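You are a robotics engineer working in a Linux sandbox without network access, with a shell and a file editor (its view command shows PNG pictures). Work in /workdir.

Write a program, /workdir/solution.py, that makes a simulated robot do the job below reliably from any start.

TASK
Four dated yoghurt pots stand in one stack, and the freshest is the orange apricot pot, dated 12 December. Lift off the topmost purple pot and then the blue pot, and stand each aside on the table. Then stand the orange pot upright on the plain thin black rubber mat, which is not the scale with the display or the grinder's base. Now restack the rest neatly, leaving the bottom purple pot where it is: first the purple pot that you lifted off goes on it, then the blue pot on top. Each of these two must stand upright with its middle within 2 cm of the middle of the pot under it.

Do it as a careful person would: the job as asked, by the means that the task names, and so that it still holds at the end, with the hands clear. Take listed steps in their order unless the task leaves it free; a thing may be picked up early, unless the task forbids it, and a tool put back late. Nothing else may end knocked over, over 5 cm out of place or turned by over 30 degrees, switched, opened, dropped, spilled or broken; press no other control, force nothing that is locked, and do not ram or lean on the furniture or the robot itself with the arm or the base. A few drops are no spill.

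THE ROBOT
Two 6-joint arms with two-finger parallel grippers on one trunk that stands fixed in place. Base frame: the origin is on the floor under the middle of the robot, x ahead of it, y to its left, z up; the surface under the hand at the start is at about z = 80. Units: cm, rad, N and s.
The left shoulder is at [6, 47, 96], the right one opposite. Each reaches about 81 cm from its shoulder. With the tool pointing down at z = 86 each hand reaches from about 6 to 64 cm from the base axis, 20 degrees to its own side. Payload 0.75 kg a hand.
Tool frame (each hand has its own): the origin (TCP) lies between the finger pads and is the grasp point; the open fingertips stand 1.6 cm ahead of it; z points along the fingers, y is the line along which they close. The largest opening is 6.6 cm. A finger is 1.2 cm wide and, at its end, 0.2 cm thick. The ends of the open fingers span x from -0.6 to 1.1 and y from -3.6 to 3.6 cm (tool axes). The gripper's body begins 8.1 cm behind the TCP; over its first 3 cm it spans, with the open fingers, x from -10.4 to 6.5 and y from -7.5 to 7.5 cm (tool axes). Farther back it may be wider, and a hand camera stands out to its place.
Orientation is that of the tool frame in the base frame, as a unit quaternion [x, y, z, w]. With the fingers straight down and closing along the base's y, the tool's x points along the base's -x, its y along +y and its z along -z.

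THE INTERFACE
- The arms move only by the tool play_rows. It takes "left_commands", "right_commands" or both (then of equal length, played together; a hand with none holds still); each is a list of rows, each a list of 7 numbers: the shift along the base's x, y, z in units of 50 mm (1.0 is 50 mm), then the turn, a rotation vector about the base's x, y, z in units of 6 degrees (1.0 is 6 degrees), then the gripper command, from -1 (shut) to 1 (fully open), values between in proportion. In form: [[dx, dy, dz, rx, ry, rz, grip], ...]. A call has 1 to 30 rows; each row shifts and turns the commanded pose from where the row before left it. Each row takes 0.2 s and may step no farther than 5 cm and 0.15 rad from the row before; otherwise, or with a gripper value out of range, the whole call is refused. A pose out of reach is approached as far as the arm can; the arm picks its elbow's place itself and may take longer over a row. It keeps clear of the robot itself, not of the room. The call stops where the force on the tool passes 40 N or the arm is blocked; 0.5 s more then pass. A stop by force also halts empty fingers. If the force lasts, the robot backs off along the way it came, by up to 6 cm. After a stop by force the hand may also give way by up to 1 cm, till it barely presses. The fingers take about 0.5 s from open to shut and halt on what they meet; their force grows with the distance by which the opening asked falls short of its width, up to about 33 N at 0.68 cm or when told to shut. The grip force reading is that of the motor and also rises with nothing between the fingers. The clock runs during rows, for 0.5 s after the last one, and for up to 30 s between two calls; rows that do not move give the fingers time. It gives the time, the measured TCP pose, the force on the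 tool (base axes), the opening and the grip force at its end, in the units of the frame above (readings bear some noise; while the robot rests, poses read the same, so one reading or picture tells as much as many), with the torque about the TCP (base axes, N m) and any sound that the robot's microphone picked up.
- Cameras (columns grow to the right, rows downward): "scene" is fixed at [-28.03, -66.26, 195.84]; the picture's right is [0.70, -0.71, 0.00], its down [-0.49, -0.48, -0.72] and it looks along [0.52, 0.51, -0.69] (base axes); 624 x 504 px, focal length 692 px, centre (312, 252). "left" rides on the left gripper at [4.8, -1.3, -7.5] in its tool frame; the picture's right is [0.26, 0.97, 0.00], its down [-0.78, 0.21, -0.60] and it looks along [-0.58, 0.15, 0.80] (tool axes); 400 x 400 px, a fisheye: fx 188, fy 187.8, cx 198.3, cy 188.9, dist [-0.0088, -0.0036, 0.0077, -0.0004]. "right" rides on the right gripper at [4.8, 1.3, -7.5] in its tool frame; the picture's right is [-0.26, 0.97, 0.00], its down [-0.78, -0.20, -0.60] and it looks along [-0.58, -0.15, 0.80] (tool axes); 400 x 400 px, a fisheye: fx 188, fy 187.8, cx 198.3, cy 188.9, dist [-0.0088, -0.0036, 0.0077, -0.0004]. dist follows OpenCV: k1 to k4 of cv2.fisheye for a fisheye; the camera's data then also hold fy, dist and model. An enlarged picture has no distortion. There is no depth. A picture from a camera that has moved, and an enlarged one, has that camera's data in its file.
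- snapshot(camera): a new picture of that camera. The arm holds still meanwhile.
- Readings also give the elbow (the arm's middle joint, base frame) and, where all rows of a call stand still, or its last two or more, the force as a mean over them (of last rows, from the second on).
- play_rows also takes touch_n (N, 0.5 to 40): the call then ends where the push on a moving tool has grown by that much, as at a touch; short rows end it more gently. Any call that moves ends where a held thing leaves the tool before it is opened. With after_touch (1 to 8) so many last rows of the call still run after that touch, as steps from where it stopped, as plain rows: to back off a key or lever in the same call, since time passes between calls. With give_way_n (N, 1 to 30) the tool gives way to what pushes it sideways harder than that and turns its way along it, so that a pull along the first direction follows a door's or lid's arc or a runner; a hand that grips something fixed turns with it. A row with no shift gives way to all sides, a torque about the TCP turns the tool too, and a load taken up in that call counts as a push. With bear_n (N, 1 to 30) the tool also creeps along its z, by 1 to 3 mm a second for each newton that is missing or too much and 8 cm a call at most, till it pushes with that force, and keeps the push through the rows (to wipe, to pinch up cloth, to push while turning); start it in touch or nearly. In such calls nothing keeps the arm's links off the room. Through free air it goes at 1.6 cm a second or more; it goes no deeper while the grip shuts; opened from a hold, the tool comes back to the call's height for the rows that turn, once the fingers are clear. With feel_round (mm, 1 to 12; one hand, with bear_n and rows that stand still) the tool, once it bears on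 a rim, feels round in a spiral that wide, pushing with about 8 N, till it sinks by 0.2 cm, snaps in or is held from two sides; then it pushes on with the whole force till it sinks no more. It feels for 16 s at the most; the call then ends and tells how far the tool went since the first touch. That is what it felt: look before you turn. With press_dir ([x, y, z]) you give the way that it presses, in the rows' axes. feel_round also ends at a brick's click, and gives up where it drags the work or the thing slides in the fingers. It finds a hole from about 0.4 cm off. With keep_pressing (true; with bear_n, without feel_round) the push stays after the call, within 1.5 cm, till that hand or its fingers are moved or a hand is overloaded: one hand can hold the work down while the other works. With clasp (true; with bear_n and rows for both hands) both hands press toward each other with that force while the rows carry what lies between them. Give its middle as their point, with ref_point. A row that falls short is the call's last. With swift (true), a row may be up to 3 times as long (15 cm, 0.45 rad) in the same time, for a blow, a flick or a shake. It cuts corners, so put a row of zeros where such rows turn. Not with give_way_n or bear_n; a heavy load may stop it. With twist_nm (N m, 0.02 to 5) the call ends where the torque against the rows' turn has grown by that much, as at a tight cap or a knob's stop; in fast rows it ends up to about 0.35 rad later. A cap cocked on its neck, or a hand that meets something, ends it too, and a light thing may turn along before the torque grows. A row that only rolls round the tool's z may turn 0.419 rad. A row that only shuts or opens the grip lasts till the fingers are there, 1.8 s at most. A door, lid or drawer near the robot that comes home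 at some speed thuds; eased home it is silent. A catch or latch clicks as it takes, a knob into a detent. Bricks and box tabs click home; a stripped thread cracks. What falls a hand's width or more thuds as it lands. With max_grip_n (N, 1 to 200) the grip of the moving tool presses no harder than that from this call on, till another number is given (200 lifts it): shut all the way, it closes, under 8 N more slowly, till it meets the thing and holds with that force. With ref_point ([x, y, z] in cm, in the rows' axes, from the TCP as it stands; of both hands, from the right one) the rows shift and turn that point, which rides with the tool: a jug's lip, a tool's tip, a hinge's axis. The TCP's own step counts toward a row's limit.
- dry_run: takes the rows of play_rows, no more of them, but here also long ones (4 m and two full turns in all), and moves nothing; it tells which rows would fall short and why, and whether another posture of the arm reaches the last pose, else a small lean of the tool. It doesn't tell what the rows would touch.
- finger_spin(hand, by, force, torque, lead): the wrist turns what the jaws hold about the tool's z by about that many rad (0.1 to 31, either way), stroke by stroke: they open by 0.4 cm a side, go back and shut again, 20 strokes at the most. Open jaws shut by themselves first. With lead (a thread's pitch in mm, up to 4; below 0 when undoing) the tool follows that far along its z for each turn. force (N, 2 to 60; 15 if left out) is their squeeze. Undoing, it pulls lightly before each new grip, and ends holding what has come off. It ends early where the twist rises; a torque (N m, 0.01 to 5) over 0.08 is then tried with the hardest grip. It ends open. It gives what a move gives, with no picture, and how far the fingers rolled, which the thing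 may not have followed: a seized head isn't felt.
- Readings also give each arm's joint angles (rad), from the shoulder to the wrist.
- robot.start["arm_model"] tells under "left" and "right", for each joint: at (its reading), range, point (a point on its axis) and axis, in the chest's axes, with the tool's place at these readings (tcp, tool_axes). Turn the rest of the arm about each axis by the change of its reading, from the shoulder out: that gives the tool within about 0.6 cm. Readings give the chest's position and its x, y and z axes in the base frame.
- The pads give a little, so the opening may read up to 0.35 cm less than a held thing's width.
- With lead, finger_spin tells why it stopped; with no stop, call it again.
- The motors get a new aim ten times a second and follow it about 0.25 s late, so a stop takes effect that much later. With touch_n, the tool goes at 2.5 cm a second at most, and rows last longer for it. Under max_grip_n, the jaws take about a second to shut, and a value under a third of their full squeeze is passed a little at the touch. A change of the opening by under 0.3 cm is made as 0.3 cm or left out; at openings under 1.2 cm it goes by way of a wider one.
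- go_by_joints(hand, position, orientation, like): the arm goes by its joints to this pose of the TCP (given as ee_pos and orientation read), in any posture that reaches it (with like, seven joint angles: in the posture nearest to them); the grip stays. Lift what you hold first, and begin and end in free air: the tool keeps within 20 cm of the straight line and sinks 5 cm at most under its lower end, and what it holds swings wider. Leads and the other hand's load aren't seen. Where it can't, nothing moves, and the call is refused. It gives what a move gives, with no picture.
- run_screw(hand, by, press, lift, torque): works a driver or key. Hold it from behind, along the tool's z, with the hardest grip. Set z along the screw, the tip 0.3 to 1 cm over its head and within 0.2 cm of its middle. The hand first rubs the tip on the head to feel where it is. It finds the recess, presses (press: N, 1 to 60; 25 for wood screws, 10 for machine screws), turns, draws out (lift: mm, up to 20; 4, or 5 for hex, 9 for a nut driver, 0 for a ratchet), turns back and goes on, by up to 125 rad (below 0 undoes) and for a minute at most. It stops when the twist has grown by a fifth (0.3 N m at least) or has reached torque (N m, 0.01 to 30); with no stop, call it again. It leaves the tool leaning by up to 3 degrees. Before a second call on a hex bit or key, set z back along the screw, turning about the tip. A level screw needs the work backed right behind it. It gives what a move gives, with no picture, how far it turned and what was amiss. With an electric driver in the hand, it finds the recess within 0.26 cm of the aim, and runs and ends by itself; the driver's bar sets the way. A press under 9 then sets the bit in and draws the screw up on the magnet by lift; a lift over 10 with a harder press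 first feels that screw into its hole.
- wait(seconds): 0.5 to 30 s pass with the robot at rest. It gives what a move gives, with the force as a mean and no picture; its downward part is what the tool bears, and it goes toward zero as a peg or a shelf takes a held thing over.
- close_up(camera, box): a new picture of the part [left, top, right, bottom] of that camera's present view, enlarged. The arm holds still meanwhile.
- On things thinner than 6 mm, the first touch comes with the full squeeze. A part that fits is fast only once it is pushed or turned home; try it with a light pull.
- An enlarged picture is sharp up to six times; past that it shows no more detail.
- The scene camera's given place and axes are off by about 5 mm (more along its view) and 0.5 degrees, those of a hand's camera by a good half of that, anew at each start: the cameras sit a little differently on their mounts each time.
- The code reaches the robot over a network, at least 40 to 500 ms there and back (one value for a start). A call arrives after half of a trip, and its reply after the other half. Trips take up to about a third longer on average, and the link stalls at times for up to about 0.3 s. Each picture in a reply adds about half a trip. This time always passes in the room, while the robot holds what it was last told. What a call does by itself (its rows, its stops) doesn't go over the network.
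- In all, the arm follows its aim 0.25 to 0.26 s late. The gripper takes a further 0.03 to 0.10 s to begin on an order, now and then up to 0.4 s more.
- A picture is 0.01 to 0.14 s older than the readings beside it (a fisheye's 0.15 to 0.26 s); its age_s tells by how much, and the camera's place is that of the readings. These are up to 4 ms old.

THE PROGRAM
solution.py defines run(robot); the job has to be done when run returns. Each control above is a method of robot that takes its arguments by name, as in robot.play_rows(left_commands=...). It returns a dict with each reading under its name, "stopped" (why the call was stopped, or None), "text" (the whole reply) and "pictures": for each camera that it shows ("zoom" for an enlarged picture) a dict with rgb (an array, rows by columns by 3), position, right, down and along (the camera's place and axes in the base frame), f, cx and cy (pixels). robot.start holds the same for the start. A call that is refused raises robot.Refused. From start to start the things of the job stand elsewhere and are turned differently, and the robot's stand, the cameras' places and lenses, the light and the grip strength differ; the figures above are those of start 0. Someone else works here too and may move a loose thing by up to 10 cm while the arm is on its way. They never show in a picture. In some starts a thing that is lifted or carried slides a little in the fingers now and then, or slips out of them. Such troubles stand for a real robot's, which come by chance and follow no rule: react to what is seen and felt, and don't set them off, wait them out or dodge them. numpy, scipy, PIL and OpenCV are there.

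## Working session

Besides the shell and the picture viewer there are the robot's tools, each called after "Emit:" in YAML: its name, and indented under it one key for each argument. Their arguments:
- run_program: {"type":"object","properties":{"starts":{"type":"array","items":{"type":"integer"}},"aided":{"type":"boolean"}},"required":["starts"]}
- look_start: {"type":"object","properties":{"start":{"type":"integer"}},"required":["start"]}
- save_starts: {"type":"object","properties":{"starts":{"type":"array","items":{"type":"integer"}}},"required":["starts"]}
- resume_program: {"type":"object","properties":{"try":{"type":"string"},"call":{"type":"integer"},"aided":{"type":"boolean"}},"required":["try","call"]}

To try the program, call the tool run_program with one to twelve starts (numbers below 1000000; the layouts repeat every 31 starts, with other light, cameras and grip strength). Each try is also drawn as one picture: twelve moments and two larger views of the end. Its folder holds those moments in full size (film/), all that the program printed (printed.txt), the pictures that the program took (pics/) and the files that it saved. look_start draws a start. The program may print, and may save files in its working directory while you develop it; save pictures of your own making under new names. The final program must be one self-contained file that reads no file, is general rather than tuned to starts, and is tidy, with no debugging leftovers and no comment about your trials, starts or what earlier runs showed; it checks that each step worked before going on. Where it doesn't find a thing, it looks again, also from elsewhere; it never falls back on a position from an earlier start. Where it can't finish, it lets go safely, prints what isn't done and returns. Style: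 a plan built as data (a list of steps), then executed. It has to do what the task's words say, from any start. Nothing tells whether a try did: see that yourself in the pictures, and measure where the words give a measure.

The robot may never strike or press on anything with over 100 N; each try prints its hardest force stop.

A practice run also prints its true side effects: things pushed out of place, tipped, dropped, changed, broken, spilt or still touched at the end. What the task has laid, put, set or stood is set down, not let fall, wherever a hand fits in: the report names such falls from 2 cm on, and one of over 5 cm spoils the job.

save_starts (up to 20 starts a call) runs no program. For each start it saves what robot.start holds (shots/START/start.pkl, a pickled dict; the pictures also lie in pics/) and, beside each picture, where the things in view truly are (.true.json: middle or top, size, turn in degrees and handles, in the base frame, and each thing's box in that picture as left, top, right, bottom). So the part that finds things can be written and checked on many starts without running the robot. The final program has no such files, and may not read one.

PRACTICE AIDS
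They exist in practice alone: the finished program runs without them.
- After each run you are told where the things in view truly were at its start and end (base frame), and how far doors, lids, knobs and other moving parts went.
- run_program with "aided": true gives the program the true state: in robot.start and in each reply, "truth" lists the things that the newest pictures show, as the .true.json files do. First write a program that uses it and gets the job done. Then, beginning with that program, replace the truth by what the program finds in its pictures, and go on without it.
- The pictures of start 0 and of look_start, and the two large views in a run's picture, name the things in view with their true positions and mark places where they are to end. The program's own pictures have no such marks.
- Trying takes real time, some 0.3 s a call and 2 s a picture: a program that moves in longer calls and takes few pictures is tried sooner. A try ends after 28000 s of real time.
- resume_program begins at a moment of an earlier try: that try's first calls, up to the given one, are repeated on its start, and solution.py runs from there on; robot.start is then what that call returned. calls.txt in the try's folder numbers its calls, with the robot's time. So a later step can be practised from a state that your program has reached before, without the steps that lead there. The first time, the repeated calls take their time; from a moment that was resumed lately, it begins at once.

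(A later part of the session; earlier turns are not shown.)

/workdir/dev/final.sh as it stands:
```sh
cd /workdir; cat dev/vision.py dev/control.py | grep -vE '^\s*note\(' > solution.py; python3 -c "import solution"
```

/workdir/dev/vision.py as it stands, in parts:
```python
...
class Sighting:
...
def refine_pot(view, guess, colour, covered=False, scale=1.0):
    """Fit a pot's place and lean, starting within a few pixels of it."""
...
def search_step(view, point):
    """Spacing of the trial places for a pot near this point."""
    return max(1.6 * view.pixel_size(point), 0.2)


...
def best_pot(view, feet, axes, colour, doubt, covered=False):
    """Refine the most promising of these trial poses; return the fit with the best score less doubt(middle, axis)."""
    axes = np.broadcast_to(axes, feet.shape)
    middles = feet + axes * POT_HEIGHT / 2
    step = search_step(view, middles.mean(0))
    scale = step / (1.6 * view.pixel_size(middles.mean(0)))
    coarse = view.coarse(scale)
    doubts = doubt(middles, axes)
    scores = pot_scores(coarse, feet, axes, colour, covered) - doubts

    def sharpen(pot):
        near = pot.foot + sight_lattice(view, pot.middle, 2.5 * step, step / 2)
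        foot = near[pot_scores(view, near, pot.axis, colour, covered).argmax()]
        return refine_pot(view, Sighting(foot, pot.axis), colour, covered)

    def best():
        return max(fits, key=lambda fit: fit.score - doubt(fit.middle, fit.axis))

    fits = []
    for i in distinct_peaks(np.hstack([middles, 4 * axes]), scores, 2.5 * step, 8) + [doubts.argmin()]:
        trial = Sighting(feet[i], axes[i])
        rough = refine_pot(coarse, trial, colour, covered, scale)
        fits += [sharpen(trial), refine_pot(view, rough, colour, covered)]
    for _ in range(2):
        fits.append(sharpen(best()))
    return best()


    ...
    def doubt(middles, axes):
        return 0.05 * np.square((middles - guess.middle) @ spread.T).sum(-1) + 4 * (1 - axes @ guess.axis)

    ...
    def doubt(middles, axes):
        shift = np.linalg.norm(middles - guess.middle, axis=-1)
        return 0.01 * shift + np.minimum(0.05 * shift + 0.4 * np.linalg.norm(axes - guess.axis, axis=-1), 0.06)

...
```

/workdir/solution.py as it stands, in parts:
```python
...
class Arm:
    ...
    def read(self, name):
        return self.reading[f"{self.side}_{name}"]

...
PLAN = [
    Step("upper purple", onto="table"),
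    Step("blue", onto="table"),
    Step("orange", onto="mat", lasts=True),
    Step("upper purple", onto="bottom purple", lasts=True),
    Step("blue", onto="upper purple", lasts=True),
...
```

```bash
cd /workdir && sed -n '/^# ---------------------------------------------------------------- the job/,$p' solution.py | sed -n '185,470p'
```

```text
        for place, support in self.guesses(pot):
            pot.support = support
            self.shift_pile(pot, place.middle - pot.place.middle)
            with suppress(Trouble):
                return self.locate(self.arm_for(pot), pot)
            pot.support = last_support
            for member in places:
                member.place = places[member]
        raise Missing(f"the {pot.name} pot is nowhere to be seen")

    def shift_pile(self, pot, shift):
        for member in self.pile(pot):
            member.place = member.place.moved(shift)

    def sight(self, arm, pot, reach, view=None):
        """Measure a standing pot's place with the hand camera; its pile is taken to move with it."""
        view = view or arm.look()
        seen = find_pot(view, pot.place, pot.colour, reach, covered=self.on(pot.name) is not None)
        level = round((seen.foot[2] - TABLE_Z) / POT_HEIGHT)
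        enough = FAIR_POT if reach < WIDE else SURE_POT
        pot.lost = seen.score < enough or seen.lean > 2.5 * UPRIGHT or level != self.pile(pot).index(pot)
        if pot.lost:
            raise Trouble(f"the {pot.name} pot does not stand where it was")
        if view.sees(seen.foot):
            self.shift_pile(pot, arm.learn_skew(seen).middle - pot.place.middle)
        else:  # a lid alone tells its place but not its lean
            self.shift_pile(pot, seen.top - pot.place.top)
        base = self.pile(pot)[0]
        arm.table_z = base.place.foot[2] - MAT_THICKNESS * (base.support == "mat")
        return seen

    def locate(self, arm, pot):
        """Look down on a pot from where no shift of it can put it in the hand's way."""
        for _ in range(3):
            self.travel(arm, arm.grip_pose(pot.place, **FIRST_LOOK))
            view, before = arm.look(), pot.place.middle
            seen = self.sight(arm, pot, WIDE, view)
            if np.linalg.norm(pot.place.middle - before) < 5:
                break
        view.hide(pot_hull(seen), 3)
        return view

    def sight_held(self, arm):
        """Measure how the pot sits in the jaws now; return the view with that pot left out."""
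        pot, view = self.on(arm.side), arm.look()
        seen = find_held_pot(view, arm.carried(), pot.colour, *arm.frame())
        if seen.score >= FAIR_POT:
            arm.held = arm.to_tool(seen)
        view.hide(pot_hull(arm.carried()), 3)
        return view

    def sight_mat(self, arm, view):
        """Measure the mat's place in a view from the hand; a mat that it does not show counts as lost."""
        mat = find_mat(view, self.mat.middle, (WIDE, WIDE), arm.table_z + np.array([-1.2, 0.0, 1.2]))
        self.mat = mat if mat.score >= SURE_MAT else None
        return self.mat

    # -- picking and placing

    def pick(self, arm, pot):
        self.locate(arm, pot)
        arm.require_reach(pot.place.foot, f"{pot.name} pot")
        for back, above, allowed in APPROACH:
            for _ in range(5):
                arm.go(arm.grip_pose(pot.place, back, above), np.multiply(allowed, 0.6), speed=min(1 + back / 3, 3))
                self.sight(arm, pot, 1.6 + 0.5 * back)
                miss = arm.miss(arm.grip_pose(pot.place, back, above))
                if (miss < allowed).all():
                    break
            if (miss > np.multiply(allowed, 2)).any():
                raise Trouble(f"the hand does not line up with the {pot.name} pot")
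        self.lift(arm, pot)

    def lift(self, arm, pot):
        arm.set_grip(-1.0)
        if not arm.grips():
            raise Trouble(f"the {pot.name} pot is not between the fingers")
        arm.held = arm.grasp = arm.to_tool(pot.place)
        pot.support = arm.side
        arm.go(arm.pose() + [0, 0, CLEARANCE + 0.4, 0, 0], within=(0.8, 1.0, 0.8), speed=1.5)
        self.sight_held(arm)

    def release(self, arm, support):
        pot = self.on(arm.side)
        pot.place, pot.support = Sighting(arm.carried().foot, UP), support
        arm.nudge(up=0.5)
        arm.held = None
        arm.set_grip(1.0)
        arm.glide(arm.pose() + [0, -3.5, 0.3, 0, 0], speed=1.2)
        arm.go(arm.grip_pose(pot.place, back=9.0, above=1.0), speed=2.5)

    def set_down(self, arm, spot, support):
        """Stand the pot on something flat, rocking it upright on its foot's edge if it has tipped."""
        self.travel(arm, arm.hover_pose(spot, above=3.5))
        self.sight_held(arm)
        arm.touch_down(spot, doubt=1.2)
        self.sight_held(arm)
        if 1.3 * UPRIGHT < arm.carried().lean < math.pi / 3:
            arm.set_grip(-1.0, PIVOT_FORCE)
            for _ in range(10):
                tip = arm.carried().axis @ arm.ahead
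                if abs(tip) < 0.8 * UPRIGHT:
                    break
                arm.nudge(out=-np.clip(3 * tip, -0.7, 0.7), up=-0.1, pitch=0.25 * (PITCH - arm.pose()[3]))
                self.sight_held(arm)
        self.release(arm, support)

    def goal(self, step):
        """Where a step is to stand its pot."""
        if step.onto == "table":
            return self.free_spot(self.arms["left"], self.pots[step.pot])
        return self.mat.middle if step.onto == "mat" else self.pots[step.onto].place.top

    def free_spot(self, arm, pot, *maps):
        """A place on the table, within easy reach, that leaves the hand room beside the other things."""
        base = self.pots[STACK[0][0]].place.foot
        spots = table_grid(base + [4, 0, 0], (13, 40), 1.5, arm.table_z)
        azimuth, radius, _ = np.transpose([arm.polar(spot) for spot in spots])
        final = self.goal(next(step for step in PLAN if step.pot == pot.name and step.lasts)) if self.mat else base
        fetcher = min([arm, *self.arms.values()], key=lambda other: self.hindrance(other, final, pot))
        cost = distances(spots, base) + 3 * np.abs(radius - 48)
        cost += [300 * max(arm.overreach(spot, 4.0), fetcher.overreach(spot, 4.0)) for spot in spots]

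        def beside(points):
            """Where these points lie from each spot: to the side and ahead, as the arm points."""
            flat = points[:, :2] - arm.shoulder[:2]
            return (np.abs(flat @ [-np.sin(azimuth), np.cos(azimuth)]),
                    flat @ [np.cos(azimuth), np.sin(azimuth)] - radius)

        aside, ahead = beside(np.array([other.place.middle for other in self.obstacles()]))
        doubt = np.array([[WIDE * any(member.lost for member in self.pile(other))] for other in self.obstacles()])
        cost += 30 * (np.maximum(14 + doubt - aside, 0) * (np.abs(ahead) < 24 + doubt)).sum(0)
        if self.mat:
            cost += 30 * np.maximum([self.mat.margin(spot) + 8 for spot in spots], 0)
        for plan in maps:
            aside, ahead = beside(plan.cells[::2, ::2][plan.clutter[::2, ::2]])
            cost += (np.clip(np.minimum(11 - aside, 8 - ahead), 0, 4) * (ahead > -12)).sum(0)
        if maps:
            cost += 40 * np.min([1 - plan.share_seen(spots, 5.0) for plan in maps], 0)
        return spots[cost.argmin()]

    def map_table(self, arm, view, middle):
        for pot in self.obstacles():
            view.hide(pot_hull(pot.place), 8)
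        return TableMap(view, middle, (30, 30), arm.table_z)

    def survey(self, arm, pot):
        """Look down with the empty hand on where a pot could be set aside."""
        spot = self.free_spot(arm, pot)
        self.travel(arm, arm.facing(spot, back=14.0, above=28.0, pitch=math.radians(80)))
        view = arm.look()
        arm.survey = self.map_table(arm, view, spot)

    def put_on_table(self, arm):
        pot, maps = self.on(arm.side), [arm.survey] if arm.survey else []
        spot = self.free_spot(arm, pot, *maps)
        for _ in range(3):
            self.travel(arm, arm.hover_pose(spot, back=10.0, above=10.0))
            view = self.sight_held(arm)
            maps.append(self.map_table(arm, view, spot))
            before, spot = spot, self.free_spot(arm, pot, *maps)
            if distances(spot, before) < 5:
                break
        self.set_down(arm, spot, "table")

    def put_on_mat(self, arm):
        for back, above in MAT_LOOKS:
            before = self.mat.middle
            self.travel(arm, arm.hover_pose(before, back, above))
            seen = self.sight_mat(arm, self.sight_held(arm))
            self.mat = seen or self.search("mat", find_mat, SURE_MAT)
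            hindrances = {other: self.hindrance(other, self.mat.middle) for other in self.arms.values()}
            if hindrances[arm] > min(hindrances.values()) + 1:
                raise Trouble(f"the mat lies badly for the {arm.side} arm")
            if seen and distances(seen.middle, before) < 5:
                break
        else:
            raise Trouble("the hand does not see the mat")
        spots = seen.middle + lattice((4.5, 1.5), (1.5, 1.5), (0, 1)) @ turn(seen.yaw * UP).T
        spot = min(spots, key=lambda at: (arm.overreach(at), distances(at, seen.middle) - 3 * self.room(arm, at)))
        arm.require_reach(spot, "mat")
        self.set_down(arm, np.array([*spot[:2], (spot[2] + arm.table_z + MAT_THICKNESS) / 2]), "mat")

    def put_on_pot(self, arm, under):
        name, gripped = self.on(arm.side).name, arm.grasp

        def offset(reach):
            """Where the held pot's foot is, seen from the lid under it."""
            view = self.sight_held(arm)
            if np.linalg.norm(arm.held.foot - gripped.foot) > MAX_SLIDE:
                raise Trouble(f"the {name} pot has slid in the fingers")
            self.sight(arm, under, reach, view)
            return arm.carried().foot - under.place.top

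        self.travel(arm, arm.hover_pose(under.place.top, back=6.0, above=5.0))
        offset(WIDE)
        arm.require_reach(under.place.top, f"{under.name} pot")
        for above, allowed in DESCENT:
            for _ in range(3):
                arm.go(arm.hover_pose(under.place.top, above=above), within=(allowed / 2, allowed / 2, 0.6), speed=1.5)
                if math.hypot(*offset(2.5)[:2]) < allowed:
                    break
        for allowed in (0.7, 0.9, 1.2):
            arm.touch_down(under.place.top, doubt=0.5)
            miss = offset(2.0)
            if math.hypot(*miss[:2]) < allowed and miss[2] < 0.6 and arm.carried().lean < 1.3 * UPRIGHT:
                return self.release(arm, under.name)
            arm.go(arm.pose() + [0, 0, 1.8, 0, 0], within=(0.8, 1.0, 0.6), speed=1.0)
        raise Trouble(f"the {name} pot does not sit squarely on the {under.name} pot")

    def check(self, arm, step):
        """See from the hand that the pot stands upright where the step wants it."""
        pot = self.pots[step.pot]
        if step.onto == "mat":
            if not self.sight_mat(arm, self.locate(arm, pot)):
                raise Trouble("the mat does not lie where it was")
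            if self.mat.margin(pot.place.foot) < MAT_MARGIN:
                raise Trouble(f"the {pot.name} pot is not well on the mat")
            return
        view = arm.look()
        seen = self.sight(arm, pot, 3.5, view)
        if step.onto in self.pots:
            under = self.pots[step.onto]
            below = find_pot(view, Sighting(seen.foot - POT_HEIGHT * seen.axis, seen.axis), under.colour, 3.0, True)
            offset = np.linalg.norm(np.cross(seen.middle - below.middle, unit(seen.axis + below.axis)))
            if below.score < FAIR_POT or offset > MAX_OFFSET:
                raise Trouble(f"the {pot.name} pot does not stand squarely on the {under.name} pot")

    # -- the plan

    def carry_out(self, step):
        self.done.discard(step)
        pot, under = self.pots[step.pot], self.pots.get(step.onto)
        for needed in filter(None, (pot, under)):
            if self.on(needed.name) not in (None, pot):
                self.carry_out(Step(self.on(needed.name).name, onto="table"))
        arm = self.arm_for(pot, self.goal(step))
        if step.onto == "table":
            self.survey(arm, pot)
        self.pick(arm, pot)
        if under:
            self.put_on_pot(arm, under)
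        elif step.onto == "mat":
            self.put_on_mat(arm)
        else:
            self.put_on_table(arm)
        self.check(arm, step)
        self.done.add(step)

    def inspect(self, step):
        """Check again, at the end, that a step still holds."""
        self.done.discard(step)
        pot = self.pots[step.pot]
        arm = self.arm_for(pot)
        if step.onto in self.pots:
            if arm.miss(arm.grip_pose(pot.place, back=9.0))[:2].max() > 3:
                self.locate(arm, self.pile(pot)[-1])
            self.travel(arm, arm.grip_pose(pot.place, back=9.0, above=1.0))
        self.check(arm, step)
        self.done.add(step)

    def free_hands(self):
        """After trouble: set down what is still held, let go, back away and park."""
        for arm in self.arms.values():
            pot = self.on(arm.side)
            if pot and arm.grips():
                self.sight_held(arm)
                self.put_on_table(arm)
                self.sight(arm, pot, 3.5)
            elif pot:
                arm.held, pot.support, pot.lost = None, "table", True
                pot.place = Sighting(np.array([*arm.frame()[0][:2], arm.table_z]), UP)
            if arm.grip < 1:
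                arm.set_grip(1.0)
            near = [pot for pot in self.obstacles() if np.linalg.norm(pot.place.middle - arm.frame()[0]) < 6.5]
            if near and arm.pose()[3] < 1.0:
                arm.go(arm.pose() + [0, -8, 0.5, 0, 0], speed=1.5)
            self.park(arm)

    def update_world(self):
        if not all(pot.place for pot in self.pots.values()):
            self.find_stack()
        for pot in self.pots.values():
            if pot.lost:
                self.find_lost(pot)
        if self.mat is None:
```

```bash
cd /workdir && python3 - <<'E'
p='dev/vision.py'; s=open(p).read()
def rep(a,b):
    global s
    assert s.count(a)==1,(a,s.count(a)); s=s.replace(a,b)
rep('"""Spacing of the trial places for a pot near this point."""','"""Spacing of the candidate places for a pot near this point."""')
rep('"""Refine the most promising of these trial poses; return the fit with the best score less doubt(middle, axis)."""','"""Refine the most promising of these poses; return the fit with the best score less doubt(middle, axis)."""')
rep("trial = Sighting(feet[i], axes[i])","candidate = Sighting(feet[i], axes[i])")
rep("refine_pot(coarse, trial, colour","refine_pot(coarse, candidate, colour")
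rep("sharpen(trial)","sharpen(candidate)")
s='''"""Unstack the yoghurt pots, stand the orange one on the black mat and restack the others.

PLAN lists the steps. Pots and mat are found by fitting their outlines to the pictures, and each
grip and each placement is steered, and then checked, with the camera on the hand.
"""
'''+s
open(p,'w').write(s)
E
sh dev/final.sh; head -30 solution.py; grep -n trial solution.py; awk 'length>120' solution.py; tail -42 solution.py; md5sum solution.py
```

```text
"""Unstack the yoghurt pots, stand the orange one on the black mat and restack the others.

PLAN lists the steps. Pots and mat are found by fitting their outlines to the pictures, and each
grip and each placement is steered, and then checked, with the camera on the hand.
"""
import math
from contextlib import suppress
from copy import copy
from dataclasses import dataclass
from itertools import product

import cv2
import numpy as np
from scipy.spatial.transform import Rotation

# Lengths are in cm and angles in rad.
UP = np.array([0.0, 0.0, 1.0])
TABLE_Z = 80.0

# A pot is a cone with a printed sleeve, a bare collar and a flat lid wider than the jaws.
POT_HEIGHT = 6.72
FOOT_RADIUS = 2.55
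TAPER = 0.093
RIM_RADIUS = 3.4
LID_WHITE_RADIUS = 2.97
SLEEVE = (0.52, 5.56)
# Direction in (log red/green, log blue/green) from bare plastic to each print.
HUES = {"purple": (0.42, 0.91), "blue": (-0.6, 0.8), "orange": (0.64, -0.77)}

TO_TONE = np.array([[1 / 3, 1, 0], [1 / 3, -1, -1], [1 / 3, 0, 1]], np.float32)
                arm.go(arm.pose() + [0, -8, 0.5, 0, 0], speed=1.5)
            self.park(arm)

    def update_world(self):
        if not all(pot.place for pot in self.pots.values()):
            self.find_stack()
        for pot in self.pots.values():
            if pot.lost:
                self.find_lost(pot)
        if self.mat is None:
            self.mat = self.search("mat", find_mat, SURE_MAT)

    def work_through(self, plan):
        for _ in range(ATTEMPTS):
            try:
                self.free_hands()
                self.update_world()
                while not all(map(self.is_done, plan)):
                    self.carry_out(next(step for step in plan if not self.is_done(step)))
                for step in reversed(plan):
                    if step.lasts:
                        self.inspect(step)
                return
            except Trouble as trouble:
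                print("Trouble:", trouble)

    def leave(self):
        for _ in range(3):
            with suppress(Trouble):
                return self.free_hands()


def run(robot):
    job = Job(robot)
    try:
        job.work_through(PLAN)
    except Exception as error:  # whatever ends the job early, the hands must still let go
        print("Giving up:", error)
    job.leave()
    for step in PLAN:
        if not job.is_done(step):
            print(f"Not done: the {step.pot} pot onto the {step.onto}")
207b4959db3aaf4c2bdead6972e9c96e  solution.py
```

Emit:
run_program:
  starts: [1064,2071,30113,40127,51234,62345,173456,284567,395678,506789,717890,928901]

```text
start 1064: the program ran to its end; ended at 298 s after 211 calls; force stops 0; side effects: none; picture: runs/021_start1064/film.png
truly, at the start (base frame, cm): yoghurt pot middle [49.0, 5.0, 103.5], turned -90.0 degrees; wooden table top [69.9, 30.0, 80.0], turned -90.0 degrees; yoghurt pot middle [49.0, 5.0, 96.8], turned -90.0 degrees; yoghurt pot middle [49.0, 5.0, 90.1], turned -90.0 degrees; tamping mat middle [48.8, -11.1, 80.3], turned 138.0 degrees; yoghurt pot middle [49.0, 5.0, 83.4], turned -90.0 degrees; basket box lid middle [64.0, 46.1, 86.4], turned to -0.0 degrees (shut 0.0, open 150.0)
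truly, at the end (base frame, cm): yoghurt pot middle [49.2, 5.0, 90.1], turned -89.0 degrees; wooden table top [69.9, 30.0, 80.0], turned -90.0 degrees; yoghurt pot middle [49.3, 4.8, 96.8], turned -90.0 degrees; yoghurt pot middle [49.5, -11.1, 84.0], turned -100.0 degrees; tamping mat middle [48.8, -11.1, 80.3], turned 138.0 degrees; yoghurt pot middle [49.0, 5.0, 83.4], turned -90.0 degrees; basket box lid middle [64.0, 46.1, 86.4], turned to -0.0 degrees (shut 0.0, open 150.0)
truly, parts that move: basket box lid turns from 0 (shut) to 150 (open) degrees: -0 at the start, -0 to -0 on the way, -0 at the end; tamper box lid turns from 0 (shut) to 150 (open) degrees: -0 at the start, -0 to -0 on the way, -0 at the end; kitchen scale tare button slides from 0 (shut) to 2 (open) mm: -0 at the start, -0 to -0 on the way, -0 at the end

start 2071: the program ran to its end; ended at 304 s after 214 calls; force stops 0; side effects: none; picture: runs/021_start2071/film.png
truly, at the start (base frame, cm): yoghurt pot middle [44.0, 5.0, 103.5], turned -90.0 degrees; wooden table top [64.9, 30.0, 80.0], turned -90.0 degrees; yoghurt pot middle [44.0, 5.0, 96.8], turned -90.0 degrees; yoghurt pot middle [44.0, 5.0, 90.1], turned -90.0 degrees; tamping mat middle [45.5, -14.0, 80.3], turned -60.0 degrees; yoghurt pot middle [44.0, 5.0, 83.4], turned -90.0 degrees; basket box lid middle [59.0, 46.1, 86.4], turned to -0.0 degrees (shut 0.0, open 150.0); sponge middle [57.0, -52.0, 81.6]; basket box middle [59.4, 46.4, 83.2], turned 132.0 degrees
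truly, at the end (base frame, cm): yoghurt pot middle [44.2, 4.8, 90.1], turned -89.0 degrees; wooden table top [64.9, 30.0, 80.0], turned -90.0 degrees; yoghurt pot middle [43.9, 4.6, 96.8], turned -90.0 degrees; yoghurt pot middle [46.2, -13.6, 84.0], turned -103.0 degrees; tamping mat middle [45.5, -14.0, 80.3], turned -60.0 degrees; yoghurt pot middle [44.0, 5.0, 83.4], turned -90.0 degrees; basket box lid middle [59.0, 46.1, 86.4], turned to -0.0 degrees (shut 0.0, open 150.0); sponge middle [57.0, -52.0, 81.6]; basket box middle [59.4, 46.4, 83.2], turned 132.0 degrees
truly, parts that move: basket box lid turns from 0 (shut) to 150 (open) degrees: -0 at the start, -0 to -0 on the way, -0 at the end; tamper box lid turns from 0 (shut) to 150 (open) degrees: -0 at the start, -0 to -0 on the way, -0 at the end; kitchen scale tare button slides from 0 (shut) to 2 (open) mm: -0 at the start, -0 to -0 on the way, -0 at the end

start 30113: the program ran to its end; ended at 432 s after 263 calls; force stops 0; side effects: none; picture: runs/021_start30113/film.png
truly, at the start (base frame, cm): yoghurt pot middle [44.0, 5.0, 103.5], turned -90.0 degrees; wooden table top [64.9, 30.0, 80.0], turned -90.0 degrees; yoghurt pot middle [44.0, 5.0, 96.8], turned -90.0 degrees; yoghurt pot middle [44.0, 5.0, 90.1], turned -90.0 degrees; tamping mat middle [48.1, -12.1, 80.3], turned -3.0 degrees; yoghurt pot middle [44.0, 5.0, 83.4], turned -90.0 degrees; basket box lid middle [59.0, 46.1, 86.4], turned to -0.0 degrees (shut 0.0, open 150.0); sponge middle [57.0, -52.0, 81.6]; basket box middle [59.4, 46.4, 83.2], turned 132.0 degrees
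truly, at the end (base frame, cm): yoghurt pot middle [44.4, 5.1, 90.1], turned -89.0 degrees; wooden table top [64.9, 30.0, 80.0], turned -90.0 degrees; yoghurt pot middle [44.5, 5.1, 96.8], turned -90.0 degrees; yoghurt pot middle [48.6, -11.5, 84.0], turned -103.0 degrees; tamping mat middle [48.1, -12.1, 80.3], turned -3.0 degrees; yoghurt pot middle [44.0, 5.0, 83.4], turned -90.0 degrees; basket box lid middle [59.0, 46.1, 86.4], turned to -0.0 degrees (shut 0.0, open 150.0); sponge middle [57.0, -52.0, 81.6]; basket box middle [59.4, 46.4, 83.2], turned 132.0 degrees
truly, parts that move: basket box lid turns from 0 (shut) to 150 (open) degrees: -0 at the start, -0 to -0 on the way, -0 at the end; tamper box lid turns from 0 (shut) to 150 (open) degrees: -0 at the start, -0 to -0 on the way, -0 at the end
Trouble: the blue pot has slid in the fingers

start 40127: the program ran to its end; ended at 331 s after 214 calls; force stops 0; side effects: none; picture: runs/021_start40127/film.png
truly, at the start (base frame, cm): yoghurt pot middle [49.0, 0.0, 103.5], turned -90.0 degrees; wooden table top [69.9, 25.0, 80.0], turned -90.0 degrees; yoghurt pot middle [49.0, 0.0, 96.8], turned -90.0 degrees; yoghurt pot middle [49.0, 0.0, 90.1], turned -90.0 degrees; tamping mat middle [53.4, -17.7, 80.3], turned 50.0 degrees; yoghurt pot middle [49.0, 0.0, 83.4], turned -90.0 degrees
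truly, at the end (base frame, cm): yoghurt pot middle [49.6, 0.3, 90.1], turned -88.0 degrees; wooden table top [69.9, 25.0, 80.0], turned -90.0 degrees; yoghurt pot middle [49.8, 0.3, 96.8], turned -91.0 degrees; yoghurt pot middle [54.0, -17.2, 84.0], turned -106.0 degrees; tamping mat middle [53.4, -17.7, 80.3], turned 50.0 degrees; yoghurt pot middle [49.0, 0.0, 83.4], turned -90.0 degrees
truly, parts that move: basket box lid turns from 0 (shut) to 150 (open) degrees: -0 at the start, -0 to -0 on the way, -0 at the end; tamper box lid turns from 0 (shut) to 150 (open) degrees: -0 at the start, -0 to -0 on the way, -0 at the end; kitchen scale tare button slides from 0 (shut) to 2 (open) mm: -0 at the start, -0 to -0 on the way, -0 at the end

start 51234: the program ran to its end; ended at 306 s after 218 calls; force stops 0; side effects: none; picture: runs/021_start51234/film.png
truly, at the start (base frame, cm): yoghurt pot middle [44.0, 10.0, 103.5], turned -90.0 degrees; wooden table top [64.9, 35.0, 80.0], turned -90.0 degrees; yoghurt pot middle [44.0, 10.0, 96.8], turned -90.0 degrees; yoghurt pot middle [44.0, 10.0, 90.1], turned -90.0 degrees; tamping mat middle [44.3, -7.9, 80.3], turned -110.0 degrees; yoghurt pot middle [44.0, 10.0, 83.4], turned -90.0 degrees; basket box lid middle [59.0, 51.1, 86.4], turned to -0.0 degrees (shut 0.0, open 150.0); sponge middle [57.0, -47.0, 81.6]; basket box middle [59.4, 51.4, 83.2], turned 132.0 degrees
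truly, at the end (base frame, cm): yoghurt pot middle [44.0, 9.9, 90.1], turned -91.0 degrees; wooden table top [64.9, 35.0, 80.0], turned -90.0 degrees; yoghurt pot middle [44.1, 9.8, 96.8], turned -89.0 degrees; yoghurt pot middle [45.4, -7.4, 84.0], turned -102.0 degrees; tamping mat middle [44.3, -7.9, 80.3], turned -110.0 degrees; yoghurt pot middle [44.0, 10.0, 83.4], turned -90.0 degrees; basket box lid middle [59.0, 51.1, 86.4], turned to -0.0 degrees (shut 0.0, open 150.0); sponge middle [57.0, -47.0, 81.6]; basket box middle [59.4, 51.4, 83.2], turned 132.0 degrees
truly, parts that move: basket box lid turns from 0 (shut) to 150 (open) degrees: -0 at the start, -0 to -0 on the way, -0 at the end; tamper box lid turns from 0 (shut) to 150 (open) degrees: -0 at the start, -0 to -0 on the way, -0 at the end; kitchen scale tare button slides from 0 (shut) to 2 (open) mm: -0 at the start, -0 to -0 on the way, -0 at the end

start 62345: the program ran to its end; ended at 339 s after 208 calls; force stops 0; side effects: none; picture: runs/021_start62345/film.png
truly, at the start (base frame, cm): yoghurt pot middle [44.0, 0.0, 103.5], turned -90.0 degrees; wooden table top [64.9, 25.0, 80.0], turned -90.0 degrees; yoghurt pot middle [44.0, 0.0, 96.8], turned -90.0 degrees; yoghurt pot middle [44.0, 0.0, 90.1], turned -90.0 degrees; tamping mat middle [44.3, -15.7, 80.3], turned 27.0 degrees; yoghurt pot middle [44.0, 0.0, 83.4], turned -90.0 degrees; basket box lid middle [59.0, 41.1, 86.4], turned to -0.0 degrees (shut 0.0, open 150.0); sponge middle [57.0, -57.0, 81.6]; espresso cup middle [52.5, 66.0, 82.8], turned 180.0 degrees; basket box middle [59.4, 41.4, 83.2], turned 132.0 degrees; kitchen scale middle [58.0, -41.0, 80.9], turned -90.0 degrees
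truly, at the end (base frame, cm): yoghurt pot middle [44.2, -0.3, 90.1], turned -90.0 degrees; wooden table top [64.9, 25.0, 80.0], turned -90.0 degrees; yoghurt pot middle [44.4, -0.3, 96.8], turned -90.0 degrees; yoghurt pot middle [44.8, -15.2, 84.0], turned -102.0 degrees; tamping mat middle [44.3, -15.7, 80.3], turned 27.0 degrees; yoghurt pot middle [44.0, 0.0, 83.4], turned -90.0 degrees; basket box lid middle [59.0, 41.1, 86.4], turned to -0.0 degrees (shut 0.0, open 150.0); espresso cup middle [52.5, 66.0, 82.8], turned 180.0 degrees; basket box middle [59.4, 41.4, 83.2], turned 132.0 degrees; sponge middle [57.0, -57.0, 81.6]; kitchen scale middle [58.0, -41.0, 80.9], turned -90.0 degrees
truly, parts that move: basket box lid turns from 0 (shut) to 150 (open) degrees: -0 at the start, -0 to -0 on the way, -0 at the end; tamper box lid turns from 0 (shut) to 150 (open) degrees: -0 at the start, -0 to -0 on the way, -0 at the end; kitchen scale tare button slides from 0 (shut) to 2 (open) mm: -0 at the start, -0 to -0 on the way, -0 at the end

start 173456: the program ran to its end; ended at 302 s after 215 calls; force stops 0; side effects: none; picture: runs/021_start173456/film.png
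truly, at the start (base frame, cm): yoghurt pot middle [44.0, 5.0, 103.5], turned -90.0 degrees; wooden table top [64.9, 30.0, 80.0], turned -90.0 degrees; yoghurt pot middle [44.0, 5.0, 96.8], turned -90.0 degrees; yoghurt pot middle [44.0, 5.0, 90.1], turned -90.0 degrees; tamping mat middle [49.0, -13.5, 80.3], turned 75.0 degrees; yoghurt pot middle [44.0, 5.0, 83.4], turned -90.0 degrees; basket box lid middle [59.0, 46.1, 86.4], turned to -0.0 degrees (shut 0.0, open 150.0); sponge middle [57.0, -52.0, 81.6]; basket box middle [59.4, 46.4, 83.2], turned 132.0 degrees
truly, at the end (base frame, cm): yoghurt pot middle [44.4, 4.9, 90.1], turned -90.0 degrees; wooden table top [64.9, 30.0, 80.0], turned -90.0 degrees; yoghurt pot middle [44.5, 4.8, 96.8], turned -88.0 degrees; yoghurt pot middle [49.9, -13.2, 84.0], turned -107.0 degrees; tamping mat middle [49.0, -13.5, 80.3], turned 75.0 degrees; yoghurt pot middle [44.0, 5.0, 83.4], turned -90.0 degrees; basket box lid middle [59.0, 46.1, 86.4], turned to -0.0 degrees (shut 0.0, open 150.0); sponge middle [57.0, -52.0, 81.6]; basket box middle [59.4, 46.4, 83.2], turned 132.0 degrees
truly, parts that move: basket box lid turns from 0 (shut) to 150 (open) degrees: -0 at the start, -0 to -0 on the way, -0 at the end; tamper box lid turns from 0 (shut) to 150 (open) degrees: -0 at the start, -0 to -0 on the way, -0 at the end; kitchen scale tare button slides from 0 (shut) to 2 (open) mm: -0 at the start, -0 to -0 on the way, -0 at the end

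start 284567: the program ran to its end; ended at 323 s after 216 calls; force stops 0; side effects: none; picture: runs/021_start284567/film.png
truly, at the start (base frame, cm): yoghurt pot middle [44.0, 10.0, 103.5], turned -90.0 degrees; wooden table top [64.9, 35.0, 80.0], turned -90.0 degrees; yoghurt pot middle [44.0, 10.0, 96.8], turned -90.0 degrees; yoghurt pot middle [44.0, 10.0, 90.1], turned -90.0 degrees; tamping mat middle [47.0, -10.3, 80.3], turned -16.0 degrees; yoghurt pot middle [44.0, 10.0, 83.4], turned -90.0 degrees; kitchen scale tare button middle [49.4, -36.5, 81.9], slid to -0.0 (shut 0.0, open 0.2); basket box lid middle [59.0, 51.1, 86.4], turned to -0.0 degrees (shut 0.0, open 150.0); sponge middle [57.0, -47.0, 81.6]; basket box middle [59.4, 51.4, 83.2], turned 132.0 degrees
truly, at the end (base frame, cm): yoghurt pot middle [44.2, 10.1, 90.1], turned -85.0 degrees; wooden table top [64.9, 35.0, 80.0], turned -90.0 degrees; yoghurt pot middle [44.3, 10.1, 96.8], turned -94.0 degrees; yoghurt pot middle [47.8, -10.1, 84.0], turned -108.0 degrees; tamping mat middle [47.0, -10.3, 80.3], turned -16.0 degrees; yoghurt pot middle [44.0, 10.0, 83.4], turned -90.0 degrees; basket box lid middle [59.0, 51.1, 86.4], turned to -0.0 degrees (shut 0.0, open 150.0); sponge middle [57.0, -47.0, 81.6]; basket box middle [59.4, 51.4, 83.2], turned 132.0 degrees
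truly, parts that move: kitchen scale tare button slides from 0 (shut) to 2 (open) mm: -0 at the start, -0 to -0 on the way, -0 at the end; basket box lid turns from 0 (shut) to 150 (open) degrees: -0 at the start, -0 to -0 on the way, -0 at the end; tamper box lid turns from 0 (shut) to 150 (open) degrees: -0 at the start, -0 to -0 on the way, -0 at the end

start 395678: the program ran to its end; ended at 295 s after 218 calls; force stops 0; side effects: none; picture: runs/021_start395678/film.png
truly, at the start (base frame, cm): yoghurt pot middle [44.0, 5.0, 103.5], turned -90.0 degrees; wooden table top [64.9, 30.0, 80.0], turned -90.0 degrees; yoghurt pot middle [44.0, 5.0, 96.8], turned -90.0 degrees; yoghurt pot middle [44.0, 5.0, 90.1], turned -90.0 degrees; tamping mat middle [45.5, -14.0, 80.3], turned -60.0 degrees; yoghurt pot middle [44.0, 5.0, 83.4], turned -90.0 degrees; kitchen scale tare button middle [49.4, -41.5, 81.9], slid to -0.0 (shut 0.0, open 0.2); basket box lid middle [59.0, 46.1, 86.4], turned to -0.0 degrees (shut 0.0, open 150.0); sponge middle [57.0, -52.0, 81.6]; basket box middle [59.4, 46.4, 83.2], turned 132.0 degrees
truly, at the end (base frame, cm): yoghurt pot middle [43.8, 5.0, 90.1], turned -87.0 degrees; wooden table top [64.9, 30.0, 80.0], turned -90.0 degrees; yoghurt pot middle [44.0, 5.0, 96.8], turned -88.0 degrees; yoghurt pot middle [45.9, -14.3, 84.0], turned -105.0 degrees; tamping mat middle [45.5, -14.0, 80.3], turned -60.0 degrees; yoghurt pot middle [44.0, 5.0, 83.4], turned -90.0 degrees; kitchen scale tare button middle [49.4, -41.5, 81.9], slid to -0.0 (shut 0.0, open 0.2); basket box lid middle [59.0, 46.1, 86.4], turned to -0.0 degrees (shut 0.0, open 150.0); sponge middle [57.0, -52.0, 81.6]; basket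 box middle [59.4, 46.4, 83.2], turned 132.0 degrees
truly, parts that move: kitchen scale tare button slides from 0 (shut) to 2 (open) mm: -0 at the start, -0 to -0 on the way, -0 at the end; basket box lid turns from 0 (shut) to 150 (open) degrees: -0 at the start, -0 to -0 on the way, -0 at the end; tamper box lid turns from 0 (shut) to 150 (open) degrees: -0 at the start, -0 to -0 on the way, -0 at the end

start 506789: the program ran to its end; ended at 305 s after 215 calls; force stops 0; side effects: none; picture: runs/021_start506789/film.png
truly, at the start (base frame, cm): yoghurt pot middle [44.0, 5.0, 103.5], turned -90.0 degrees; wooden table top [64.9, 30.0, 80.0], turned -90.0 degrees; yoghurt pot middle [44.0, 5.0, 96.8], turned -90.0 degrees; yoghurt pot middle [44.0, 5.0, 90.1], turned -90.0 degrees; tamping mat middle [46.9, -10.1, 80.3], turned 180.0 degrees; yoghurt pot middle [44.0, 5.0, 83.4], turned -90.0 degrees; basket box lid middle [59.0, 46.1, 86.4], turned to -0.0 degrees (shut 0.0, open 150.0); sponge middle [57.0, -52.0, 81.6]; basket box middle [59.4, 46.4, 83.2], turned 132.0 degrees
truly, at the end (base frame, cm): yoghurt pot middle [44.0, 4.9, 90.1], turned -92.0 degrees; wooden table top [64.9, 30.0, 80.0], turned -90.0 degrees; yoghurt pot middle [44.1, 4.9, 96.8], turned -93.0 degrees; yoghurt pot middle [47.0, -9.6, 84.0], turned -98.0 degrees; tamping mat middle [46.9, -10.1, 80.3], turned 180.0 degrees; yoghurt pot middle [44.0, 5.0, 83.4], turned -90.0 degrees; basket box lid middle [59.0, 46.1, 86.4], turned to -0.0 degrees (shut 0.0, open 150.0); sponge middle [57.0, -52.0, 81.6]; basket box middle [59.4, 46.4, 83.2], turned 132.0 degrees
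truly, parts that move: basket box lid turns from 0 (shut) to 150 (open) degrees: -0 at the start, -0 to -0 on the way, -0 at the end; tamper box lid turns from 0 (shut) to 150 (open) degrees: -0 at the start, -0 to -0 on the way, -0 at the end

start 717890: the program ran to its end; ended at 400 s after 213 calls; force stops 0; side effects: none; picture: runs/021_start717890/film.png
truly, at the start (base frame, cm): yoghurt pot middle [49.0, 0.0, 103.5], turned -90.0 degrees; wooden table top [69.9, 25.0, 80.0], turned -90.0 degrees; yoghurt pot middle [49.0, 0.0, 96.8], turned -90.0 degrees; yoghurt pot middle [49.0, 0.0, 90.1], turned -90.0 degrees; tamping mat middle [48.8, -15.2, 80.3], turned 171.0 degrees; yoghurt pot middle [49.0, 0.0, 83.4], turned -90.0 degrees
truly, at the end (base frame, cm): yoghurt pot middle [49.0, -0.2, 90.1], turned -92.0 degrees; wooden table top [69.9, 25.0, 80.0], turned -90.0 degrees; yoghurt pot middle [48.9, -0.3, 96.8], turned -90.0 degrees; yoghurt pot middle [49.1, -15.1, 84.0], turned -103.0 degrees; tamping mat middle [48.8, -15.2, 80.3], turned 171.0 degrees; yoghurt pot middle [49.0, 0.0, 83.4], turned -90.0 degrees
truly, parts that move: basket box lid turns from 0 (shut) to 150 (open) degrees: -0 at the start, -0 to -0 on the way, -0 at the end; tamper box lid turns from 0 (shut) to 150 (open) degrees: -0 at the start, -0 to -0 on the way, -0 at the end; kitchen scale tare button slides from 0 (shut) to 2 (open) mm: -0 at the start, -0 to -0 on the way, -0 at the end

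start 928901: the program ran to its end; ended at 289 s after 212 calls; force stops 0; side effects: none; picture: runs/021_start928901/film.png
truly, at the start (base frame, cm): yoghurt pot middle [44.0, 5.0, 103.5], turned -90.0 degrees; yoghurt pot middle [44.0, 5.0, 96.8], turned -90.0 degrees; yoghurt pot middle [44.0, 5.0, 90.1], turned -90.0 degrees; tamping mat middle [44.6, -14.0, 80.3], turned 100.0 degrees; yoghurt pot middle [44.0, 5.0, 83.4], turned -90.0 degrees; kitchen scale tare button middle [49.4, -41.5, 81.9], slid to -0.0 (shut 0.0, open 0.2); basket box lid middle [59.0, 46.1, 86.4], turned to -0.0 degrees (shut 0.0, open 150.0); sponge middle [57.0, -52.0, 81.6]; basket box middle [59.4, 46.4, 83.2], turned 132.0 degrees
truly, at the end (base frame, cm): yoghurt pot middle [44.2, 5.1, 90.1], turned -90.0 degrees; wooden table top [64.9, 30.0, 80.0], turned -90.0 degrees; yoghurt pot middle [44.3, 4.9, 96.8], turned -91.0 degrees; yoghurt pot middle [44.7, -14.1, 84.0], turned -104.0 degrees; tamping mat middle [44.6, -14.0, 80.3], turned 100.0 degrees; yoghurt pot middle [44.0, 5.0, 83.4], turned -90.0 degrees; kitchen scale tare button middle [49.4, -41.5, 81.9], slid to -0.0 (shut 0.0, open 0.2); sponge middle [57.0, -52.0, 81.6]
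truly, parts that move: kitchen scale tare button slides from 0 (shut) to 2 (open) mm: -0 at the start, -0 to -0 on the way, -0 at the end; basket box lid turns from 0 (shut) to 150 (open) degrees: -0 at the start, -0 to -0 on the way, -0 at the end; tamper box lid turns from 0 (shut) to 150 (open) degrees: -0 at the start, -0 to -0 on the way, -0 at the end
```

```bash
cd /workdir && ls runs/021_start1064 runs/021_start1064/film; cat runs/021_*/printed.txt; python3 - <<'E'
import glob
from PIL import Image, ImageDraw
runs=sorted(glob.glob('/workdir/runs/021_*'))
ims=[]
for r in runs:
    im=Image.open(r+'/film.png').convert('RGB').crop((170,760,470,1000)); ImageDraw.Draw(im).text((4,4),r.split('_')[-1]); ims.append(im)
M=Image.new('RGB',(1200,720))
for i,im in enumerate(ims): M.paste(im,(i%4*300,i//4*240))
M.save('/tmp/ends.png')
E
```

```text
runs/021_start1064:
calls.txt
film
film.png
pics
printed.txt
solution.py

runs/021_start1064/film:
00_0s.png
01_10s.png
02_34s.png
03_52s.png
04_71s.png
05_94s.png
06_114s.png
07_146s.png
08_172s.png
09_206s.png
10_258s.png
11_298s.png
Trouble: the blue pot has slid in the fingers
```

```bash
cd /workdir && python3 - <<'E'
import glob
from PIL import Image, ImageDraw
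runs=sorted(glob.glob('/workdir/runs/021_*'))
M=Image.new('RGB',(1320,900))
for i,r in enumerate(runs):
    im=Image.open(sorted(glob.glob(r+'/film/*.png'))[-1]).convert('RGB'); w,h=im.size
    im=im.crop((int(.25*w),int(.45*h),int(.8*w),h)).resize((330,300)); ImageDraw.Draw(im).text((4,4),r.split('_')[-1])
    M.paste(im,(i%4*330,i//4*300))
M.save('/tmp/ends.png')
E
```

```text
(no output)
```

View /tmp/ends.png

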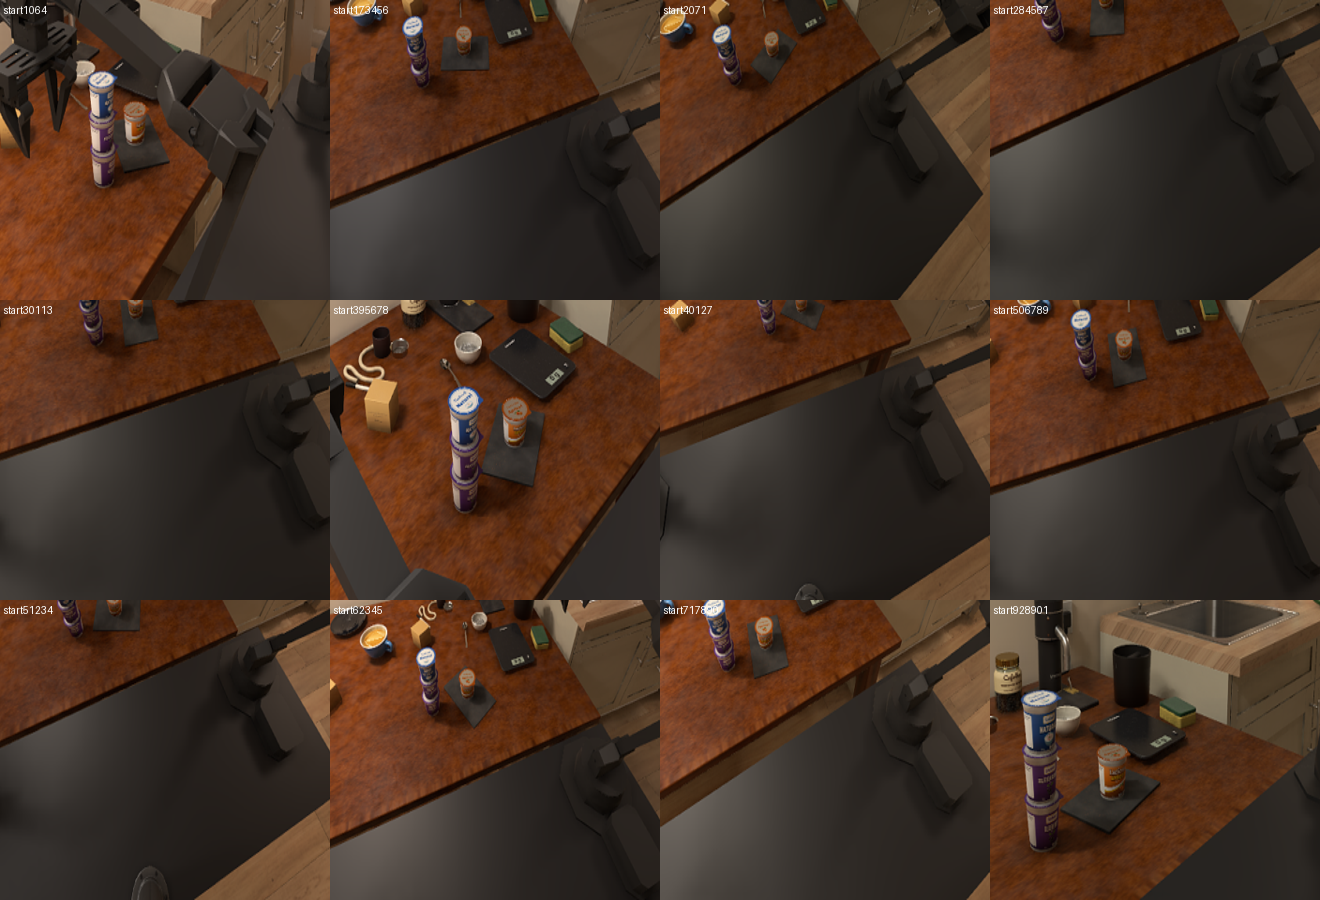

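```bash
cd /workdir && python3 - <<'E'
import glob
from PIL import Image, ImageDraw
M=Image.new('RGB',(1320,330))
for i,s in enumerate((284567,30113,40127,51234)):
    im=Image.open(sorted(glob.glob(f'/workdir/runs/021_start{s}/film/*.png'))[-1]).convert('RGB'); w,h=im.size
    im=im.crop((int(.28*w),int(.25*h),int(.62*w),int(.62*h))).resize((330,330)); ImageDraw.Draw(im).text((4,4),str(s))
    M.paste(im,(i*330,0))
M.save('/tmp/ends2.png')
E
sed -n 18,30p runs/021_start30113/calls.txt | cut -c1-260; for r in runs/021_*; do echo $r $(grep -c 'max_grip_n' $r/calls.txt); done
```

```text
18 26.8 s play_rows
19 28.0 s play_rows
20 28.3 s snapshot
21 30.9 s play_rows
22 32.7 s play_rows
23 33.0 s snapshot
24 37.0 s play_rows
25 39.2 s play_rows
26 39.5 s snapshot
27 42.6 s play_rows
28 44.2 s play_rows
29 44.5 s snapshot
30 47.3 s play_rows
runs/021_start1064 0
runs/021_start173456 0
runs/021_start2071 0
runs/021_start284567 0
runs/021_start30113 0
runs/021_start395678 0
runs/021_start40127 0
runs/021_start506789 0
runs/021_start51234 0
runs/021_start62345 0
runs/021_start717890 0
runs/021_start928901 0
```

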